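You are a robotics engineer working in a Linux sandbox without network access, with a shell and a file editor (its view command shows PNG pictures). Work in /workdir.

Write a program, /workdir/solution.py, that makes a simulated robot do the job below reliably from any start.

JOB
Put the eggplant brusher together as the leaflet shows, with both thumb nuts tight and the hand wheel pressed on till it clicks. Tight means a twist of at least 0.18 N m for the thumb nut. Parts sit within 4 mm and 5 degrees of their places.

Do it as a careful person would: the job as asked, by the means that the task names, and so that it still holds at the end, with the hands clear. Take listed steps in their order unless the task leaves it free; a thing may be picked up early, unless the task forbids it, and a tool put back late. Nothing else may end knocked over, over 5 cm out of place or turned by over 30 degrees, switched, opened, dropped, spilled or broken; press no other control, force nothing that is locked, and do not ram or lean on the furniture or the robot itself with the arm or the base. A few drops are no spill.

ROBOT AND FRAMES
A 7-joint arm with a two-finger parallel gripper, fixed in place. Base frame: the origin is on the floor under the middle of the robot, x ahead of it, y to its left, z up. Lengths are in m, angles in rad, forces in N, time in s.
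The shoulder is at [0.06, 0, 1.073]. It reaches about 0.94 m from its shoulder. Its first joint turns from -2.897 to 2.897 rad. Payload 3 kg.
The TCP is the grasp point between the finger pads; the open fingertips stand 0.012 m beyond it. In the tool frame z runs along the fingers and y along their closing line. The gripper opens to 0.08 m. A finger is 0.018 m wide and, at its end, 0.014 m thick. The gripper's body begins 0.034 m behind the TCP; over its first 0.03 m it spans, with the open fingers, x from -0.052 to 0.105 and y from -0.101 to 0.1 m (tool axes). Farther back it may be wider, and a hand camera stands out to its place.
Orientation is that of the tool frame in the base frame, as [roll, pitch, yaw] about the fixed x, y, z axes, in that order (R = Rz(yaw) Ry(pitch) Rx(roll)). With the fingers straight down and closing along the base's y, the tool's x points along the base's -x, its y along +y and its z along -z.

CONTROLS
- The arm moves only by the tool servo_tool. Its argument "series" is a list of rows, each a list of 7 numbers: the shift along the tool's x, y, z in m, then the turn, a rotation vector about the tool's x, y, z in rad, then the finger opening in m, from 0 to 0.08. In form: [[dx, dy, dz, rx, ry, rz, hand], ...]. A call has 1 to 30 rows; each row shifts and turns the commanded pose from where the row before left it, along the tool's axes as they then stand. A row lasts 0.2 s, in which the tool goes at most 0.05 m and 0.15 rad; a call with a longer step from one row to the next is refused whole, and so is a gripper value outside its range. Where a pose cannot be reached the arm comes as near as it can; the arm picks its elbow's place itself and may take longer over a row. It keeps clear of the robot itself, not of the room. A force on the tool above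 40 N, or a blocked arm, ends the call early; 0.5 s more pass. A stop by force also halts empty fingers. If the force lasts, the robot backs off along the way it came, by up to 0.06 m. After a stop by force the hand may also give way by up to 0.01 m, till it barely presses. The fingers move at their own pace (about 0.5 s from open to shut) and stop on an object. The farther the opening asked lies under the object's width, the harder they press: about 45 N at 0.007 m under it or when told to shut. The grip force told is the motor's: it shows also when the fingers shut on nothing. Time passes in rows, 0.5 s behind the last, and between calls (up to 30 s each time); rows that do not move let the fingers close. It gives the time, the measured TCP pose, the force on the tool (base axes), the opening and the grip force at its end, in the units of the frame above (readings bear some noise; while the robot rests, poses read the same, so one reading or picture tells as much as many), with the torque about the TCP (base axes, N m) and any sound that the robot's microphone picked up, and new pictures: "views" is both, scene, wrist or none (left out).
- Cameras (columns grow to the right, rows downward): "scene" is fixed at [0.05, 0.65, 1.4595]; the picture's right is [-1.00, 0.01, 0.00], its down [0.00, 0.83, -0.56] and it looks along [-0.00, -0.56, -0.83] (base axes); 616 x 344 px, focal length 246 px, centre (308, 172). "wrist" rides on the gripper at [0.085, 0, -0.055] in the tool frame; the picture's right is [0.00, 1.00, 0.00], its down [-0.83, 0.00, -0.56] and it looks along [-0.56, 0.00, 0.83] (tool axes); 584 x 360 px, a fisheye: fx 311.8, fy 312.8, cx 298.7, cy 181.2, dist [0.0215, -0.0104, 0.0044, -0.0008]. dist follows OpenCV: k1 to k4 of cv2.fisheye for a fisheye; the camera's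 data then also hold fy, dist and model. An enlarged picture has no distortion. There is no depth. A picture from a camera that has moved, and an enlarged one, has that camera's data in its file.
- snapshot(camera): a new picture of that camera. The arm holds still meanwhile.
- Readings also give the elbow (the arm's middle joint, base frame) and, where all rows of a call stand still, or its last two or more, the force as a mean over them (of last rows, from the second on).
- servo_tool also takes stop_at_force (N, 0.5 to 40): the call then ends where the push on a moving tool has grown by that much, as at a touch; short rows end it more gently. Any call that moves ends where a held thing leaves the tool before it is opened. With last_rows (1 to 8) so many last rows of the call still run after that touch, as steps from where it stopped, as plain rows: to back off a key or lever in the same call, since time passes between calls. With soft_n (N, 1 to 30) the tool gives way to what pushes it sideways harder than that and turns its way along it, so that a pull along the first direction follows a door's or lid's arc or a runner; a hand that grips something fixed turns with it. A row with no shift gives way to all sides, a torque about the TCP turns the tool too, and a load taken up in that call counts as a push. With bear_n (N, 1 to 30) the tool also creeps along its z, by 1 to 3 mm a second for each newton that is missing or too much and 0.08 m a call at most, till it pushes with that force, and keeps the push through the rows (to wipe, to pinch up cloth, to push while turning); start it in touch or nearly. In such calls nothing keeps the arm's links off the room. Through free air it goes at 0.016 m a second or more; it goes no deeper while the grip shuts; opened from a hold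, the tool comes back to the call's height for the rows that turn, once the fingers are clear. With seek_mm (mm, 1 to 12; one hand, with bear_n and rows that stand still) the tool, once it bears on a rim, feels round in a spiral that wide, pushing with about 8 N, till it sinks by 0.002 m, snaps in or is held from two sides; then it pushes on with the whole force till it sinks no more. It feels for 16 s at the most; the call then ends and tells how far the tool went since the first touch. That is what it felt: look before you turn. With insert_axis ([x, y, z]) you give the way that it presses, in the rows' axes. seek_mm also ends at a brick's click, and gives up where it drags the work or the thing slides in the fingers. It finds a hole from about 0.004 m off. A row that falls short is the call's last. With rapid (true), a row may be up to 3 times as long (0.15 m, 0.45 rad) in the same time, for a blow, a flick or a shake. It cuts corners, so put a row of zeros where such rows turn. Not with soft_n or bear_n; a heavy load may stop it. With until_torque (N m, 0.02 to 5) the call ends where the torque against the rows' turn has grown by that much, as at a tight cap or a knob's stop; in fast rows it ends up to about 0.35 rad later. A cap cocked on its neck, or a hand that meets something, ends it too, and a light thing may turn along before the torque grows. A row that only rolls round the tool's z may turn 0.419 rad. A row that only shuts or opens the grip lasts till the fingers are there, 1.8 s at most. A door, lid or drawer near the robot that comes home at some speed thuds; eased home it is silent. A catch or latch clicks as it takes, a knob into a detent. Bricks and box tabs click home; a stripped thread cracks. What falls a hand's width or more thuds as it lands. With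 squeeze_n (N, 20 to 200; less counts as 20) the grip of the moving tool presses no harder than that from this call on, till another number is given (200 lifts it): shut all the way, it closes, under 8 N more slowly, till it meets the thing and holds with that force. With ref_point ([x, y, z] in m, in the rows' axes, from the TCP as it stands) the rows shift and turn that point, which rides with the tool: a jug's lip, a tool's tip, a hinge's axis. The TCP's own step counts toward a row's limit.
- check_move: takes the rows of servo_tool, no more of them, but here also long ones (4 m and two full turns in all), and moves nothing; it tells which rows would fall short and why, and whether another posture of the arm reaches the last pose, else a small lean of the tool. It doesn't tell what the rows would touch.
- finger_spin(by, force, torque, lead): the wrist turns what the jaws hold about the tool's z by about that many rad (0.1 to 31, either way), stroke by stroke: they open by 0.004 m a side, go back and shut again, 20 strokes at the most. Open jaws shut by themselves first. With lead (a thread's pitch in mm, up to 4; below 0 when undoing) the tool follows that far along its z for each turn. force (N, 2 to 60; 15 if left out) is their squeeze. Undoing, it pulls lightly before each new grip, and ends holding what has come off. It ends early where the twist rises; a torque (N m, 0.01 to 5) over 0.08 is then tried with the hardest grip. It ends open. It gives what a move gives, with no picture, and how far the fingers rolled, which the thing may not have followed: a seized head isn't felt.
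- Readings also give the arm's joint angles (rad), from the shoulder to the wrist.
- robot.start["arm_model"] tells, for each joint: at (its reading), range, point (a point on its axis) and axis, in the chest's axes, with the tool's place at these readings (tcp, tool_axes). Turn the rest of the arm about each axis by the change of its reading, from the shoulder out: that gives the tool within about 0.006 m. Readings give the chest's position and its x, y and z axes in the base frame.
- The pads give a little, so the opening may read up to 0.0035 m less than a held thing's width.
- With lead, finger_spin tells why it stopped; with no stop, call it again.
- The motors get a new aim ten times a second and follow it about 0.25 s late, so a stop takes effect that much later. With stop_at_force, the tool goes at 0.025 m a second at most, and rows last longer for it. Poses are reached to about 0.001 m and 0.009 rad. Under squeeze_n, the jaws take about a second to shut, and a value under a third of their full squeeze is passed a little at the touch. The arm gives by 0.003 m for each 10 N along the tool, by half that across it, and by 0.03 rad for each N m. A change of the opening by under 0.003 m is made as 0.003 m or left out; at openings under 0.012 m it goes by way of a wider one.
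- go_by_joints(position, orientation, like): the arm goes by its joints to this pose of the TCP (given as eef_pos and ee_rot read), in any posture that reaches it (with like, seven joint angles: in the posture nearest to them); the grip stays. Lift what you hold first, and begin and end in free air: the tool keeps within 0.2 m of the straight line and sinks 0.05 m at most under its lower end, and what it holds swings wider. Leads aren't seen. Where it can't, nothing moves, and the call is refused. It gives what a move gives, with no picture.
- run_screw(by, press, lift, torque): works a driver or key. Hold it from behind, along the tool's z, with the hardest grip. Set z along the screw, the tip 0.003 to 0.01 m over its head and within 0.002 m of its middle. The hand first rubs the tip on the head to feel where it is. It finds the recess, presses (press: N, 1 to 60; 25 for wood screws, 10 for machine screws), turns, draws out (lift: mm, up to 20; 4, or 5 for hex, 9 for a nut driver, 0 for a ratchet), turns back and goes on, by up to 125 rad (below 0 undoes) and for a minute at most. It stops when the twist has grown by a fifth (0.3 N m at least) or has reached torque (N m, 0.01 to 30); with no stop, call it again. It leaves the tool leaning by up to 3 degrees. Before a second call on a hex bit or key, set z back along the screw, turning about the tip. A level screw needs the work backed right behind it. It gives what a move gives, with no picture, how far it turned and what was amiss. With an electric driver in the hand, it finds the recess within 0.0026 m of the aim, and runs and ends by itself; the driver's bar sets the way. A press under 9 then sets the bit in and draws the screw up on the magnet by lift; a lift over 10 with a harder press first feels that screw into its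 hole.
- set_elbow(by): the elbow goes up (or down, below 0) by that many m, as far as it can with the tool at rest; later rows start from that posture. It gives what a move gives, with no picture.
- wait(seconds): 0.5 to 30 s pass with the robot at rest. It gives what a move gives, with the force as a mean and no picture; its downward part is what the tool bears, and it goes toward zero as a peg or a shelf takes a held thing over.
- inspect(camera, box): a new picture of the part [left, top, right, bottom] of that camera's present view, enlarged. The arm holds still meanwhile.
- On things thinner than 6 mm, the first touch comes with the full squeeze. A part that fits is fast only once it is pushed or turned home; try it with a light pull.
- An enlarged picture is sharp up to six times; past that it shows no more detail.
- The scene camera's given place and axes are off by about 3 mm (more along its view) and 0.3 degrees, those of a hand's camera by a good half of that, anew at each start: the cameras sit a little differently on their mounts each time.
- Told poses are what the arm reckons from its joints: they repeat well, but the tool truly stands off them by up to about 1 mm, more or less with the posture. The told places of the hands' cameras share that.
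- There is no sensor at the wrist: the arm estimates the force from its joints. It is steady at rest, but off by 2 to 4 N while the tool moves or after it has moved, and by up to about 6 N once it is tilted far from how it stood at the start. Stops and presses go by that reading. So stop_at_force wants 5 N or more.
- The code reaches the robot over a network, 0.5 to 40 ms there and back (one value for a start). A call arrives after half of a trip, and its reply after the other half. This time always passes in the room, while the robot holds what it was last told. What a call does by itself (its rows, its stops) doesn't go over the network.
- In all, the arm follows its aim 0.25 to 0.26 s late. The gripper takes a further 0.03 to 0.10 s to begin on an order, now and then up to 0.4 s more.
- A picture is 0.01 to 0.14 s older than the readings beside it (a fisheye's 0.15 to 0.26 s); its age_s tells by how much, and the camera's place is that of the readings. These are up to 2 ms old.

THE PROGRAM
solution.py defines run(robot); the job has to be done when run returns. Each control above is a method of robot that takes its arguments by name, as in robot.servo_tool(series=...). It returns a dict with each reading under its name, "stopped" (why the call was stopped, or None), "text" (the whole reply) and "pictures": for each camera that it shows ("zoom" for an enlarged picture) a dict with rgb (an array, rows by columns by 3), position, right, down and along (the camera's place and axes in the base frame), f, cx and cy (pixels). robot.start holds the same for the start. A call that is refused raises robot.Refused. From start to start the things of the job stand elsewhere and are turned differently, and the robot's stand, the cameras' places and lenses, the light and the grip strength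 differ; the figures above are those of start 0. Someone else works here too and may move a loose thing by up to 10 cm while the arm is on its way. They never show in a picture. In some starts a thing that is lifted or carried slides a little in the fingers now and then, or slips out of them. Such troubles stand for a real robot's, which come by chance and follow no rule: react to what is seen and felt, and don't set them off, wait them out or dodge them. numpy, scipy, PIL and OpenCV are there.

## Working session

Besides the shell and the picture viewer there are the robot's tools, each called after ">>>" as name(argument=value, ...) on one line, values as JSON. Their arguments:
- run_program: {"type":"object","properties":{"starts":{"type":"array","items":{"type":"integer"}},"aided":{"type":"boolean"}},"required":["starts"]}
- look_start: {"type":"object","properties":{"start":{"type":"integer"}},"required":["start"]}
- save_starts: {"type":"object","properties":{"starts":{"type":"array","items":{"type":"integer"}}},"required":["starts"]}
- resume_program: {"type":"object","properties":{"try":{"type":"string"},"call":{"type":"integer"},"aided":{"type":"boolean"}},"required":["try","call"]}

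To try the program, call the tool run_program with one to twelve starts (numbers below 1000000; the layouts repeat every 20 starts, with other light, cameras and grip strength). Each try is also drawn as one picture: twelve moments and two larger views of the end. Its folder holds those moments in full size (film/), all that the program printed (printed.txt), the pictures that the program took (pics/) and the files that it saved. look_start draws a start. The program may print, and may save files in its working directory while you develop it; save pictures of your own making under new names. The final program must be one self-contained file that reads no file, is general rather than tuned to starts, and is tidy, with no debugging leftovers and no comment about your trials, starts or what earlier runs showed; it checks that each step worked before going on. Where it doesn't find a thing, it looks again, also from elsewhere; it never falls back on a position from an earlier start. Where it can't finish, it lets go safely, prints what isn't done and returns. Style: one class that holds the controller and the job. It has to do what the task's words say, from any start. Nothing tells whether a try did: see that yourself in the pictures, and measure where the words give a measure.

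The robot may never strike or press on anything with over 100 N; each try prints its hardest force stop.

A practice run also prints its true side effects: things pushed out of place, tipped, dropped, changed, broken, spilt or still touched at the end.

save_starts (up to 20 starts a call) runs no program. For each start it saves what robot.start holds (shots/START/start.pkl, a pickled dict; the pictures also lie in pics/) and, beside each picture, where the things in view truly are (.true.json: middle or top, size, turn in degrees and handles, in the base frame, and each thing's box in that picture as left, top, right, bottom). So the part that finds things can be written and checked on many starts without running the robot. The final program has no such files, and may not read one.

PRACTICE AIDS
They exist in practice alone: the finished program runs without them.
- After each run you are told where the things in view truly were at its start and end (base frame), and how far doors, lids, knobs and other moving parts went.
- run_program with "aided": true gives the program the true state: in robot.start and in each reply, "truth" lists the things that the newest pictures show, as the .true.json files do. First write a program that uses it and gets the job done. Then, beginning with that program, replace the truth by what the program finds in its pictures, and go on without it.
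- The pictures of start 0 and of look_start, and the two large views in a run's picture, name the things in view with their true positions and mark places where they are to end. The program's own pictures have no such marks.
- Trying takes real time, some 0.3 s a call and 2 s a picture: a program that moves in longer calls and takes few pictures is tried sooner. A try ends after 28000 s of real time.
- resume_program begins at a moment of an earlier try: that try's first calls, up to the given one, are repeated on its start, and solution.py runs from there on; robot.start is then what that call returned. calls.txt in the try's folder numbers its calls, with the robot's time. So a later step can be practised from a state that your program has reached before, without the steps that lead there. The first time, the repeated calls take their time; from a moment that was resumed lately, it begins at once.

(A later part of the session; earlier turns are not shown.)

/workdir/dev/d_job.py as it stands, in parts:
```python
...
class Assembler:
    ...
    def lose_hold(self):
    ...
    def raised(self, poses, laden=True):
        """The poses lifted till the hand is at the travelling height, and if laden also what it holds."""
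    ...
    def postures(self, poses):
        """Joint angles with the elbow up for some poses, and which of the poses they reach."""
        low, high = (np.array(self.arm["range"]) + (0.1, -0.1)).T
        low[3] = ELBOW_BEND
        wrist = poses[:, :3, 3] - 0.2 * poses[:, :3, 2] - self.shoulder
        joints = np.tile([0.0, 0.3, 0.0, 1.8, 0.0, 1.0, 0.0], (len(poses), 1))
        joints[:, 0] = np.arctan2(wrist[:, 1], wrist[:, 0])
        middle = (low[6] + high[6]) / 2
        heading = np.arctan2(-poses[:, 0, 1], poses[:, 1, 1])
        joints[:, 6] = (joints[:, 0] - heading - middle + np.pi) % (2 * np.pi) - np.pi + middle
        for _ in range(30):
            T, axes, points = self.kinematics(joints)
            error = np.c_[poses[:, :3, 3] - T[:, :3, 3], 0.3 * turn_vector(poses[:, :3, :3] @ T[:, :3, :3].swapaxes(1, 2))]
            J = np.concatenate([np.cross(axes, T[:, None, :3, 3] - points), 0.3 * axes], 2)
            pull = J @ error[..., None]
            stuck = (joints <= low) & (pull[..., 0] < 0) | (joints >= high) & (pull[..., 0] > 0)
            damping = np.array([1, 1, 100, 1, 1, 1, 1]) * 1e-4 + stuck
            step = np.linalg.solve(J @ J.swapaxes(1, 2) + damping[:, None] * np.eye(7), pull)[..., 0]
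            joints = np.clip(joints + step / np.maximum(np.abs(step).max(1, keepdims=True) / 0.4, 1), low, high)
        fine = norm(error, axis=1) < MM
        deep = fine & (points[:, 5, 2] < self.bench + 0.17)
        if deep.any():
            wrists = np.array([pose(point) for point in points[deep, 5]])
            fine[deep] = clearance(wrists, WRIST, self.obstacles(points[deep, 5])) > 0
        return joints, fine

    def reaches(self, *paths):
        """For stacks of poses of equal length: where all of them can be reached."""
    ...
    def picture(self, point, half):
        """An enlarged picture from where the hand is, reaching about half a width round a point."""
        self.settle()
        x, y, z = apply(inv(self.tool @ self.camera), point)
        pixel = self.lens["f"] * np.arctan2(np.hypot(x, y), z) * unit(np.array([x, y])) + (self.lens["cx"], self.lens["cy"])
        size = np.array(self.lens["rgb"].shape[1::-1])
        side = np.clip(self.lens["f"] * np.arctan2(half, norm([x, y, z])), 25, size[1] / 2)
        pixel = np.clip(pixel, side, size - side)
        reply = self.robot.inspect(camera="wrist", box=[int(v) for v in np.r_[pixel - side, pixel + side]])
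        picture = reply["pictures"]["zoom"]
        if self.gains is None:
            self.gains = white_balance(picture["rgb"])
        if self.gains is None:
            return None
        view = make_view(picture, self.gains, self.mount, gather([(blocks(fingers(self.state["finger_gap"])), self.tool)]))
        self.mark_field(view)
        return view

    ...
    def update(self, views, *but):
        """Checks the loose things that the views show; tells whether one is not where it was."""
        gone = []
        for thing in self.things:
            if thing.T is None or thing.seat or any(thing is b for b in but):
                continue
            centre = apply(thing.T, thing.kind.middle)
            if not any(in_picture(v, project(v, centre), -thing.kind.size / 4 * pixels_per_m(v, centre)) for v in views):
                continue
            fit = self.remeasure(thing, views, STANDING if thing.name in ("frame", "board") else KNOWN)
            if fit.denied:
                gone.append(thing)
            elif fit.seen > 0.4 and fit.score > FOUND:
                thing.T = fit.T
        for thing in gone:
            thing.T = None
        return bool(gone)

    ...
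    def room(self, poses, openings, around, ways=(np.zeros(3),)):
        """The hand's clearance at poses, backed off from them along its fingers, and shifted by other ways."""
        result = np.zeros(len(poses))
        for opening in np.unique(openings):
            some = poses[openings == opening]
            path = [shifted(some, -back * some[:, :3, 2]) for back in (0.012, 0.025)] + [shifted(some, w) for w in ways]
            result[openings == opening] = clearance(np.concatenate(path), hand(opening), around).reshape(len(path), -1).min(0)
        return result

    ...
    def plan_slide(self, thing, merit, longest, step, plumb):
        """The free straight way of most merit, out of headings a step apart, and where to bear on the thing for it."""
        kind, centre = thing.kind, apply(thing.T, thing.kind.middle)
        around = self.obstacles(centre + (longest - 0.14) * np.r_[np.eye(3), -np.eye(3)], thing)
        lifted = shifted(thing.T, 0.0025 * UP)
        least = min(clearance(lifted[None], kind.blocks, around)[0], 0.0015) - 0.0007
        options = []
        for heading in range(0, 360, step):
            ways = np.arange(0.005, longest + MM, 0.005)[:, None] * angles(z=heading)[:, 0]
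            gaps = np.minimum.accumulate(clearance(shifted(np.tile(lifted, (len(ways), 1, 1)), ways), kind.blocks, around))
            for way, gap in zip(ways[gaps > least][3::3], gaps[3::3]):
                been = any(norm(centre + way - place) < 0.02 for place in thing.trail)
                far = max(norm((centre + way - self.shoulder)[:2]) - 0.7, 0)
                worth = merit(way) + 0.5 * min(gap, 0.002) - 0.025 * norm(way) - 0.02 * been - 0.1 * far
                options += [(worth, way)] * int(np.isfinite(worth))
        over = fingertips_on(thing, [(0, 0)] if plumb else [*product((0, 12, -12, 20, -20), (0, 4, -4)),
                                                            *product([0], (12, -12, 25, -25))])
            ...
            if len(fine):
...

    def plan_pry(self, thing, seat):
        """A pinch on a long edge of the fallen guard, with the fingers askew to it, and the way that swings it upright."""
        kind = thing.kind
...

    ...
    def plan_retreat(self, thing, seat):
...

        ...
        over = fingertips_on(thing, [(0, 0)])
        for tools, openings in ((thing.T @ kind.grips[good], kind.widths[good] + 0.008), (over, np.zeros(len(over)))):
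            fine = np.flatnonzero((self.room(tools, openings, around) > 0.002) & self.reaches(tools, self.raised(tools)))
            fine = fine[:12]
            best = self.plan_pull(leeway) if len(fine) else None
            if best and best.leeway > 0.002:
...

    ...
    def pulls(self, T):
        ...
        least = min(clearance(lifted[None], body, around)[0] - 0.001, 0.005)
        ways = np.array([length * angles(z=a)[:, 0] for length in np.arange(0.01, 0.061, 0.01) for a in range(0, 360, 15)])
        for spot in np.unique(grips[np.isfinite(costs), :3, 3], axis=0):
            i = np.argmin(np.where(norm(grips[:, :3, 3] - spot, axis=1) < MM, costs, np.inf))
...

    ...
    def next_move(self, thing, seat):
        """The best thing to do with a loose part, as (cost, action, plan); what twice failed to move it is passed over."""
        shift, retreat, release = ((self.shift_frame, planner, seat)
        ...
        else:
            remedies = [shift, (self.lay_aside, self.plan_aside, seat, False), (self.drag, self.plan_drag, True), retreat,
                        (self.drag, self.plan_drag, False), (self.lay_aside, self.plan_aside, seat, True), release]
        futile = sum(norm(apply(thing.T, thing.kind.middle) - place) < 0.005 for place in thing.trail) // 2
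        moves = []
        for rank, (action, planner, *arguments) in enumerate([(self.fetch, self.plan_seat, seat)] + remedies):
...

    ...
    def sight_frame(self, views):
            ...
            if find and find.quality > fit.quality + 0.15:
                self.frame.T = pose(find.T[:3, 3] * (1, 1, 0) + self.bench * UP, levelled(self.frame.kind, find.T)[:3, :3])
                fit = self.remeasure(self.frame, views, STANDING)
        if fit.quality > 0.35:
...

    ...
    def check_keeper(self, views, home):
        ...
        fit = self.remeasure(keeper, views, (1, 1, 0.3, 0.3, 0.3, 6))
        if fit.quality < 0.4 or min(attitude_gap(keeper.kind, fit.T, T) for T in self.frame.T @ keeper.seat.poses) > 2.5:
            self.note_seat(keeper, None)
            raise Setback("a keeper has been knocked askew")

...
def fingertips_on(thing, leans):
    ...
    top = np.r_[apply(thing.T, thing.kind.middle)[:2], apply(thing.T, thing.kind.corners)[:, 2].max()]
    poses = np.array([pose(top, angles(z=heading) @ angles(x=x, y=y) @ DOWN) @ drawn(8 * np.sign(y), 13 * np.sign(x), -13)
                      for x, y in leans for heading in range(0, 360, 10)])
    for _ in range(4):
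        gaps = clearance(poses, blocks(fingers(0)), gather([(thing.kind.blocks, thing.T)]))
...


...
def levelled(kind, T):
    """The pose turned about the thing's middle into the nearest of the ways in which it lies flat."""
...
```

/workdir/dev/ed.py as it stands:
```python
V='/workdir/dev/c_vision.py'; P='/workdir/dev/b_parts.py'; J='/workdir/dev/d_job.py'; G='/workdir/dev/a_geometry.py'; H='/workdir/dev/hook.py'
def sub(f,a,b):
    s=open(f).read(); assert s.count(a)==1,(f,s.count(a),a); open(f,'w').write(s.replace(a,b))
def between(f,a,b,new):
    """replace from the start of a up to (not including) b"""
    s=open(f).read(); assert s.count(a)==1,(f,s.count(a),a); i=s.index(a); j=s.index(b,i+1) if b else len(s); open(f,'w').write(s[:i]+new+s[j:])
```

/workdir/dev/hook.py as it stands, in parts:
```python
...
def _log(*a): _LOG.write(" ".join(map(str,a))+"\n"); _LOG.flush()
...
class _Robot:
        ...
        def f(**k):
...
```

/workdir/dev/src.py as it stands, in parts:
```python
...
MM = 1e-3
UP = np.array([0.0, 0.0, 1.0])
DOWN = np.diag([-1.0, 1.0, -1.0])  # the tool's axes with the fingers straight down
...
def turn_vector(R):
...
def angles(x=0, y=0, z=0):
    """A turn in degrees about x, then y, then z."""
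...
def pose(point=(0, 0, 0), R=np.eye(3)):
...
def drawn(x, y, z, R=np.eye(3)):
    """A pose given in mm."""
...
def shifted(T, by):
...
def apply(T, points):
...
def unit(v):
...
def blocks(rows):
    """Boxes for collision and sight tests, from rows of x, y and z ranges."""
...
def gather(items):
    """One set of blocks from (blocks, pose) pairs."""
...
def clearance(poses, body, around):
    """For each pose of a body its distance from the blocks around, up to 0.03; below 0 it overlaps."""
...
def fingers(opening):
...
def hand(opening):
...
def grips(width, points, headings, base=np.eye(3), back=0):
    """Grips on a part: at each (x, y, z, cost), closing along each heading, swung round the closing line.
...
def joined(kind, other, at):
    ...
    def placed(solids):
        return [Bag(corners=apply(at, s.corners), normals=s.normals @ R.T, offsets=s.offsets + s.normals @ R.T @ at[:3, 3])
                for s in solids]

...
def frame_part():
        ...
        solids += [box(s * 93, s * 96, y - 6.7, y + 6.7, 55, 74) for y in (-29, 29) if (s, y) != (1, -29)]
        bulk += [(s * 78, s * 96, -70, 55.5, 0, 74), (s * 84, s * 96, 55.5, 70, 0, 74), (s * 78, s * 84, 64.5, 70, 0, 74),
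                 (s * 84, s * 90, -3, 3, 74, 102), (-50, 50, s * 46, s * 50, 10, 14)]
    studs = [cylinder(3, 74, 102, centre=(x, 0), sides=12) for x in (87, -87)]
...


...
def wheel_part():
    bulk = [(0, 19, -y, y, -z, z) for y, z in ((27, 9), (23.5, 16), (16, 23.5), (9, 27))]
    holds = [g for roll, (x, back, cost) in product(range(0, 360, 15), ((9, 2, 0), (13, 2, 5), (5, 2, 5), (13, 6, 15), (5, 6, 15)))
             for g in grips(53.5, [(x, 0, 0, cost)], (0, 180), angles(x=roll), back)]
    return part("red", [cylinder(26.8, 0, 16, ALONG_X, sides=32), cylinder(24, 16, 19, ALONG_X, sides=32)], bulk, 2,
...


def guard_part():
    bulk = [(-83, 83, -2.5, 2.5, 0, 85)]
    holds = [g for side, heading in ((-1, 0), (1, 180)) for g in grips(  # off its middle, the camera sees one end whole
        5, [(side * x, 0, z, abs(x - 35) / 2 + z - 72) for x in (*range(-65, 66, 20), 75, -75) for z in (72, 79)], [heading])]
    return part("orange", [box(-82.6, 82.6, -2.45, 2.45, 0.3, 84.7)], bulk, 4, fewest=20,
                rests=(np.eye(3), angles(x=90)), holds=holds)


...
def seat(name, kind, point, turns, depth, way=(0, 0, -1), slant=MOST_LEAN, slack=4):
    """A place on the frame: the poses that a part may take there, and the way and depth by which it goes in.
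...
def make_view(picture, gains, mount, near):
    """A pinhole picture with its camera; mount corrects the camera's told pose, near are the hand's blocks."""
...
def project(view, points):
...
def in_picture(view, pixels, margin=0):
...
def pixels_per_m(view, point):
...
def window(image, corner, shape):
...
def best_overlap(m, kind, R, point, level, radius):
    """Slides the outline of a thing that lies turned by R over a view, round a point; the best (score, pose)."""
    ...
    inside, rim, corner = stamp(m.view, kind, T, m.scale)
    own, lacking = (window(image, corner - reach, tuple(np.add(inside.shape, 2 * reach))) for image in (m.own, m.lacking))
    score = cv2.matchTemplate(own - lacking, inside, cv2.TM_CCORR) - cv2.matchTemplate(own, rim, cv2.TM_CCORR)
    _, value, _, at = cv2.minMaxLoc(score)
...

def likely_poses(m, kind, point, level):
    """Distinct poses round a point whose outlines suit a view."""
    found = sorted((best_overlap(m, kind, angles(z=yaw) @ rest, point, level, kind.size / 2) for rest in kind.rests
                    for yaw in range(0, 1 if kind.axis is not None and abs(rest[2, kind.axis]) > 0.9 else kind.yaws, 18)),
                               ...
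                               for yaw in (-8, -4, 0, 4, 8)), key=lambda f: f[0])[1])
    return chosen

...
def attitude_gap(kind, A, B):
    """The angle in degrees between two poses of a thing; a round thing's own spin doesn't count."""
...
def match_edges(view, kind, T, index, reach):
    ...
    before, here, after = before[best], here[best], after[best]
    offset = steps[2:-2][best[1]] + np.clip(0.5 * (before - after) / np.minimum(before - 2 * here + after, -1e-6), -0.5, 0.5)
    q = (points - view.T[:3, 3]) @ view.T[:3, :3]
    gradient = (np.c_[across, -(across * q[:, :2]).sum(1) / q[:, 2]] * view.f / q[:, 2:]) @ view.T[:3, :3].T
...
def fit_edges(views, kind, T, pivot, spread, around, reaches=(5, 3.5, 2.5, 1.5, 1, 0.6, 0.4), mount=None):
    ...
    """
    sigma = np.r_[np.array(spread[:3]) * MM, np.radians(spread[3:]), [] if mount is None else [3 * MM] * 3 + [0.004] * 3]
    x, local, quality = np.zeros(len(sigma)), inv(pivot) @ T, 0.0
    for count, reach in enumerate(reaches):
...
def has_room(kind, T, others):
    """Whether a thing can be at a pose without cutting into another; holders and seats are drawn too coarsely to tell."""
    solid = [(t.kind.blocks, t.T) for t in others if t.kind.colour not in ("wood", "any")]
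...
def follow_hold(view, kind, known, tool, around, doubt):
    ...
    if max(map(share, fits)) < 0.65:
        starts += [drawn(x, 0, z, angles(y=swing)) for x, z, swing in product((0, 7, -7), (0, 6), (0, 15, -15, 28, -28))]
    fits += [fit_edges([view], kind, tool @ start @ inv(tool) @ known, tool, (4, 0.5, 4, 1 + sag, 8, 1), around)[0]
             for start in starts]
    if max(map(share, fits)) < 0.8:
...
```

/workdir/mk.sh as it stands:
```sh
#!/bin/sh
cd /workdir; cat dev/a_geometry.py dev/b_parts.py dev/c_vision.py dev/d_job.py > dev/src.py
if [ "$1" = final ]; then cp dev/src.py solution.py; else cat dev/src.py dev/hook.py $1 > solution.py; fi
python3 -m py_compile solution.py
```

```bash
cd /workdir; ls dev/x_*; cat dev/x_drop.py; ls runs | cut -c1-3 | uniq -c | tr '\n' ' '
```

```text
dev/x_collect.py
dev/x_drag.py
dev/x_drop.py
dev/x_pry.py
dev/x_slow.py
dev/x_spin.py
dev/x_turn.py

# ---- experiment: drop the guard in its first carry
_DROP=[True]; STOP_AFTER=False
_oldcarry=Assembler.carry; _oldcall=Assembler.call
def _carry(s,target):
    if s.held is s.guard and _DROP[0]:
        _DROP[0]=False; rng=np.random.default_rng(int(abs(s.frame.T[0,3])*1e7))
        def call(control,**k):
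            if control=='servo_tool':
                n=len(k['series']); i=int(rng.integers(1,max(min(n-1,13),2))); _log('   DROP at row %d of %d'%(i,n))
                k['series']=[r if j<i else r[:6]+[0.011] for j,r in enumerate(k['series'][:i+4])]
                del s.call; _oldcall(s,control,**k); s.aim=s.tool; s.lose_hold()
            return _oldcall(s,control,**k)
        s.call=call
    return _oldcarry(s,target)
Assembler.carry=_carry
_oldnm=Assembler.next_move
class _Done(Exception): pass
def _nm(s,t,seat):
    if t is s.guard and not _DROP[0] and STOP_AFTER:
        _log('LANDED frame',_fmt(inv(s.frame.T)@t.T),'board',_fmt(inv(s.board.T)@t.T))
        d={k:getattr(s,k) for k in('mount','bench','outline','station','centre','area','gains','camera','arm','chest','shoulder','lens','aim','opening')}
        d['things']=[(t.T,t.seat and t.seat.name,t.home,t.dropped) for t in s.things]; d['leaflet']=s.leaflet.T; d['fixtures']=[f.T for f in s.fixtures]; d['n']=s.robot.n
        _pickle.dump(d,open('state_%d.pkl'%s.robot.n,'wb')); raise _Done()
    return _oldnm(s,t,seat)
Assembler.next_move=_nm
      1 002       1 003       1 004       1 005       1 006       1 007       1 008       1 009       1 010      10 011       1 012       1 013       1 014       1 015       1 016       1 017       1 018      10 019       1 020       1 021       1 022       1 023       1 024       6 025       1 026       1 027       1 028       4 029       1 030       6 031       6 032       1 033       1 034      10 035      12 036       1 037       1 038      12 039       1 040       1 041      12 042       1 043       1 044       1 045       1 046      12 047       1 048       1 049       1 050      12 051       1 052       1 053      12 054       1 055 
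```

```bash
cd /workdir; export OMP_NUM_THREADS=1; cat > /tmp/e.py <<'E'
exec(open('/workdir/dev/ed.py').read())
sub(P,'''        return [Bag(corners=apply(at, s.corners), normals=s.normals @ R.T, offsets=s.offsets + s.normals @ R.T @ at[:3, 3])
                for s in solids]''','''        return [Bag(corners=apply(at, s.corners), normals=s.normals @ R.T,
                    offsets=s.offsets + s.normals @ R.T @ at[:3, 3]) for s in solids]''')
sub(P,'''        bulk += [(s * 78, s * 96, -70, 55.5, 0, 74), (s * 84, s * 96, 55.5, 70, 0, 74), (s * 78, s * 84, 64.5, 70, 0, 74),
                 (s * 84, s * 90, -3, 3, 74, 102), (-50, 50, s * 46, s * 50, 10, 14)]''','''        bulk += [(s * 78, s * 96, -70, 55.5, 0, 74), (s * 84, s * 96, 55.5, 70, 0, 74),
                 (s * 78, s * 84, 64.5, 70, 0, 74), (s * 84, s * 90, -3, 3, 74, 102), (-50, 50, s * 46, s * 50, 10, 14)]''')
sub(P,'''    holds = [g for roll, (x, back, cost) in product(range(0, 360, 15), ((9, 2, 0), (13, 2, 5), (5, 2, 5), (13, 6, 15), (5, 6, 15)))
''','''    places = (9, 2, 0), (13, 2, 5), (5, 2, 5), (13, 6, 15), (5, 6, 15)
    holds = [g for roll, (x, back, cost) in product(range(0, 360, 15), places)
''')
sub(P,'''    holds = [g for side, heading in ((-1, 0), (1, 180)) for g in grips(  # off its middle, the camera sees one end whole
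        5, [(side * x, 0, z, abs(x - 35) / 2 + z - 72) for x in (*range(-65, 66, 20), 75, -75) for z in (72, 79)], [heading])]
''','''    places = list(product((*range(-65, 66, 20), 75, -75), (72, 79)))
    holds = [g for side, heading in ((-1, 0), (1, 180))  # held off its middle, the camera sees one end whole
             for g in grips(5, [(side * x, 0, z, abs(x - 35) / 2 + z - 72) for x, z in places], [heading])]
''')
sub(V,'''    own, lacking = (window(image, corner - reach, tuple(np.add(inside.shape, 2 * reach))) for image in (m.own, m.lacking))
''','''    shape = tuple(np.add(inside.shape, 2 * reach))
    own, lacking = window(m.own, corner - reach, shape), window(m.lacking, corner - reach, shape)
''')
between(V,'''    found = sorted((best_overlap(m, kind, angles(z=yaw) @ rest''','''    return chosen''','''    found = []
    for rest in kind.rests:
        on_end = kind.axis is not None and abs(rest[2, kind.axis]) > 0.9
        found += [best_overlap(m, kind, angles(z=yaw) @ rest, point, level, kind.size / 2)
                  for yaw in ([0] if on_end else range(0, kind.yaws, 18))]
    found.sort(key=lambda f: -f[0])
    chosen = []
    for value, T in found:
        new = all(attitude_gap(kind, T, other) > 40 for other in chosen)
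        if new and len(chosen) < 8 and value > max(found[0][0] - 0.25, 0):
            near = [best_overlap(m, kind, angles(z=yaw) @ T[:3, :3], apply(T, kind.middle), level, kind.size / 10)
                    for yaw in (-8, -4, 0, 4, 8)]
            chosen.append(max(near, key=lambda f: f[0])[1])
''')
sub(V,'''    offset = steps[2:-2][best[1]] + np.clip(0.5 * (before - after) / np.minimum(before - 2 * here + after, -1e-6), -0.5, 0.5)
''','''    fraction = 0.5 * (before - after) / np.minimum(before - 2 * here + after, -1e-6)
    offset = steps[2:-2][best[1]] + np.clip(fraction, -0.5, 0.5)
''')
sub(V,'''    sigma = np.r_[np.array(spread[:3]) * MM, np.radians(spread[3:]), [] if mount is None else [3 * MM] * 3 + [0.004] * 3]
''','''    play = [] if mount is None else [3 * MM] * 3 + [0.004] * 3
    sigma = np.r_[np.array(spread[:3]) * MM, np.radians(spread[3:]), play]
''')
sub(V,'''"""Whether a thing can be at a pose without cutting into another; holders and seats are drawn too coarsely to tell."""''','''"""Whether a thing can be at a pose without cutting into another; holders and seats are too coarse to tell."""''')
sub(V,'''        starts += [drawn(x, 0, z, angles(y=swing)) for x, z, swing in product((0, 7, -7), (0, 6), (0, 15, -15, 28, -28))]
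''','''        starts += [drawn(x, 0, z, angles(y=swing))
                   for x, z, swing in product((0, 7, -7), (0, 6), (0, 15, -15, 28, -28))]
''')
sub(J,'''            error = np.c_[poses[:, :3, 3] - T[:, :3, 3], 0.3 * turn_vector(poses[:, :3, :3] @ T[:, :3, :3].swapaxes(1, 2))]
''','''            swing = turn_vector(poses[:, :3, :3] @ T[:, :3, :3].swapaxes(1, 2))
            error = np.c_[poses[:, :3, 3] - T[:, :3, 3], 0.3 * swing]
''')
sub(J,'''        pixel = self.lens["f"] * np.arctan2(np.hypot(x, y), z) * unit(np.array([x, y])) + (self.lens["cx"], self.lens["cy"])
''','''        off_axis = np.arctan2(np.hypot(x, y), z) * unit(np.array([x, y]))
        pixel = self.lens["f"] * off_axis + (self.lens["cx"], self.lens["cy"])
''')
sub(J,'''        view = make_view(picture, self.gains, self.mount, gather([(blocks(fingers(self.state["finger_gap"])), self.tool)]))
''','''        near = gather([(blocks(fingers(self.state["finger_gap"])), self.tool)])
        view = make_view(picture, self.gains, self.mount, near)
''')
sub(J,'''            if not any(in_picture(v, project(v, centre), -thing.kind.size / 4 * pixels_per_m(v, centre)) for v in views):
''','''            beyond = thing.kind.size / 4
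            if not any(in_picture(v, project(v, centre), -beyond * pixels_per_m(v, centre)) for v in views):
''')
sub(J,'''            result[openings == opening] = clearance(np.concatenate(path), hand(opening), around).reshape(len(path), -1).min(0)
''','''            gaps = clearance(np.concatenate(path), hand(opening), around)
            result[openings == opening] = gaps.reshape(len(path), -1).min(0)
''')
sub(J,'''            gaps = np.minimum.accumulate(clearance(shifted(np.tile(lifted, (len(ways), 1, 1)), ways), kind.blocks, around))
''','''            places = shifted(np.tile(lifted, (len(ways), 1, 1)), ways)
            gaps = np.minimum.accumulate(clearance(places, kind.blocks, around))
''')
sub(J,'''"""A pinch on a long edge of the fallen guard, with the fingers askew to it, and the way that swings it upright."""''','''"""A pinch with the fingers askew on a long edge of the fallen guard, and the way that swings it upright."""''')
sub(J,'''        for tools, openings in ((thing.T @ kind.grips[good], kind.widths[good] + 0.008), (over, np.zeros(len(over)))):
            fine = np.flatnonzero((self.room(tools, openings, around) > 0.002) & self.reaches(tools, self.raised(tools)))
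            fine = fine[:12]
''','''        for tools, openings in ((thing.T @ kind.grips[good], kind.widths[good] + 0.008), (over, np.zeros(len(over)))):
            free = self.room(tools, openings, around) > 0.002
            fine = np.flatnonzero(free & self.reaches(tools, self.raised(tools)))[:12]
''')
sub(J,'''        ways = np.array([length * angles(z=a)[:, 0] for length in np.arange(0.01, 0.061, 0.01) for a in range(0, 360, 15)])
''','''        ways = np.array([cm / 100 * angles(z=heading)[:, 0] for cm in range(1, 7) for heading in range(0, 360, 15)])
''')
sub(J,'''"""The best thing to do with a loose part, as (cost, action, plan); what twice failed to move it is passed over."""''','''"""The best move for a loose part, as (cost, action, plan); what twice failed to move it is passed over."""''')
sub(J,'''            remedies = [shift, (self.lay_aside, self.plan_aside, seat, False), (self.drag, self.plan_drag, True), retreat,
                        (self.drag, self.plan_drag, False), (self.lay_aside, self.plan_aside, seat, True), release]
''','''            remedies = [shift, (self.lay_aside, self.plan_aside, seat, False), (self.drag, self.plan_drag, True),
                        retreat, (self.drag, self.plan_drag, False), (self.lay_aside, self.plan_aside, seat, True),
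                        release]
''')
sub(J,'''                self.frame.T = pose(find.T[:3, 3] * (1, 1, 0) + self.bench * UP, levelled(self.frame.kind, find.T)[:3, :3])
''','''                level = levelled(self.frame.kind, find.T)
                self.frame.T = pose(find.T[:3, 3] * (1, 1, 0) + self.bench * UP, level[:3, :3])
''')
sub(J,'''        if fit.quality < 0.4 or min(attitude_gap(keeper.kind, fit.T, T) for T in self.frame.T @ keeper.seat.poses) > 2.5:
''','''        skew = min(attitude_gap(keeper.kind, fit.T, T) for T in self.frame.T @ keeper.seat.poses)
        if fit.quality < 0.4 or skew > 2.5:
''')
sub(J,'''    poses = np.array([pose(top, angles(z=heading) @ angles(x=x, y=y) @ DOWN) @ drawn(8 * np.sign(y), 13 * np.sign(x), -13)
                      for x, y in leans for heading in range(0, 360, 10)])
''','''    poses = np.array([pose(top, angles(x, y, heading) @ DOWN) @ drawn(8 * np.sign(y), 13 * np.sign(x), -13)
                      for x, y in leans for heading in range(0, 360, 10)])
''')
open('/workdir/dev/x_drops.py','w').write('''
# ---- experiment: drop parts in their first carry to the seat
_RNG=[]; _SEEN=set(); CHANCE=dict(pan=.3,keeper=.35,nut=.4,wheel=.7,guard=0); CHANCE['drive brush']=.45; CHANCE['short brush']=.45
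_oldcarry=Assembler.carry; _oldcall=Assembler.call; _oldpres=Assembler.present
def _pres(s,seat,home):
    if not _RNG: _RNG.append(np.random.default_rng(int(abs(s.frame.T[0,3])*1e7)))
    rng=_RNG[0]
    if seat.name not in _SEEN and rng.random()<CHANCE[s.held.name]:
        def call(control,**k):
            if control=='servo_tool':
                n=len(k['series']); i=int(rng.integers(min(2,n-1),n)); _log('   DROP %s at row %d of %d'%(seat.name,i,n))
                o=min(s.hold.gap+.007,.08)
                k['series']=[r if j<i else r[:6]+[o] for j,r in enumerate((k['series']+[[0]*7]*4)[:min(i+4,30)])]
                del s.call; _oldcall(s,control,**k); s.aim=s.tool; s.lose_hold()
            return _oldcall(s,control,**k)
        s.call=call
    _SEEN.add(seat.name)
    return _oldpres(s,seat,home)
Assembler.present=_pres
''')
E
python3 /tmp/e.py; awk 'length>120{print FILENAME": "FNR": "length}' dev/[abcd]_*.py; ./mk.sh dev/x_drops.py; python3 dev/sim3.py 0 5 11 2; rm -rf runs/00* runs/01* ; du -sh runs
```

```text
0 5 r0.686 moved 58/5 ['left keeper(t0): shift[51. 27.]/5 aside269 ok60']
0 11 r0.675 moved 20/0 ['left thumb nut(t0): shift[-16.  11.]/0 aside72 ok0']
0 2 r0.580 moved 0/0 []
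22G	runs
```

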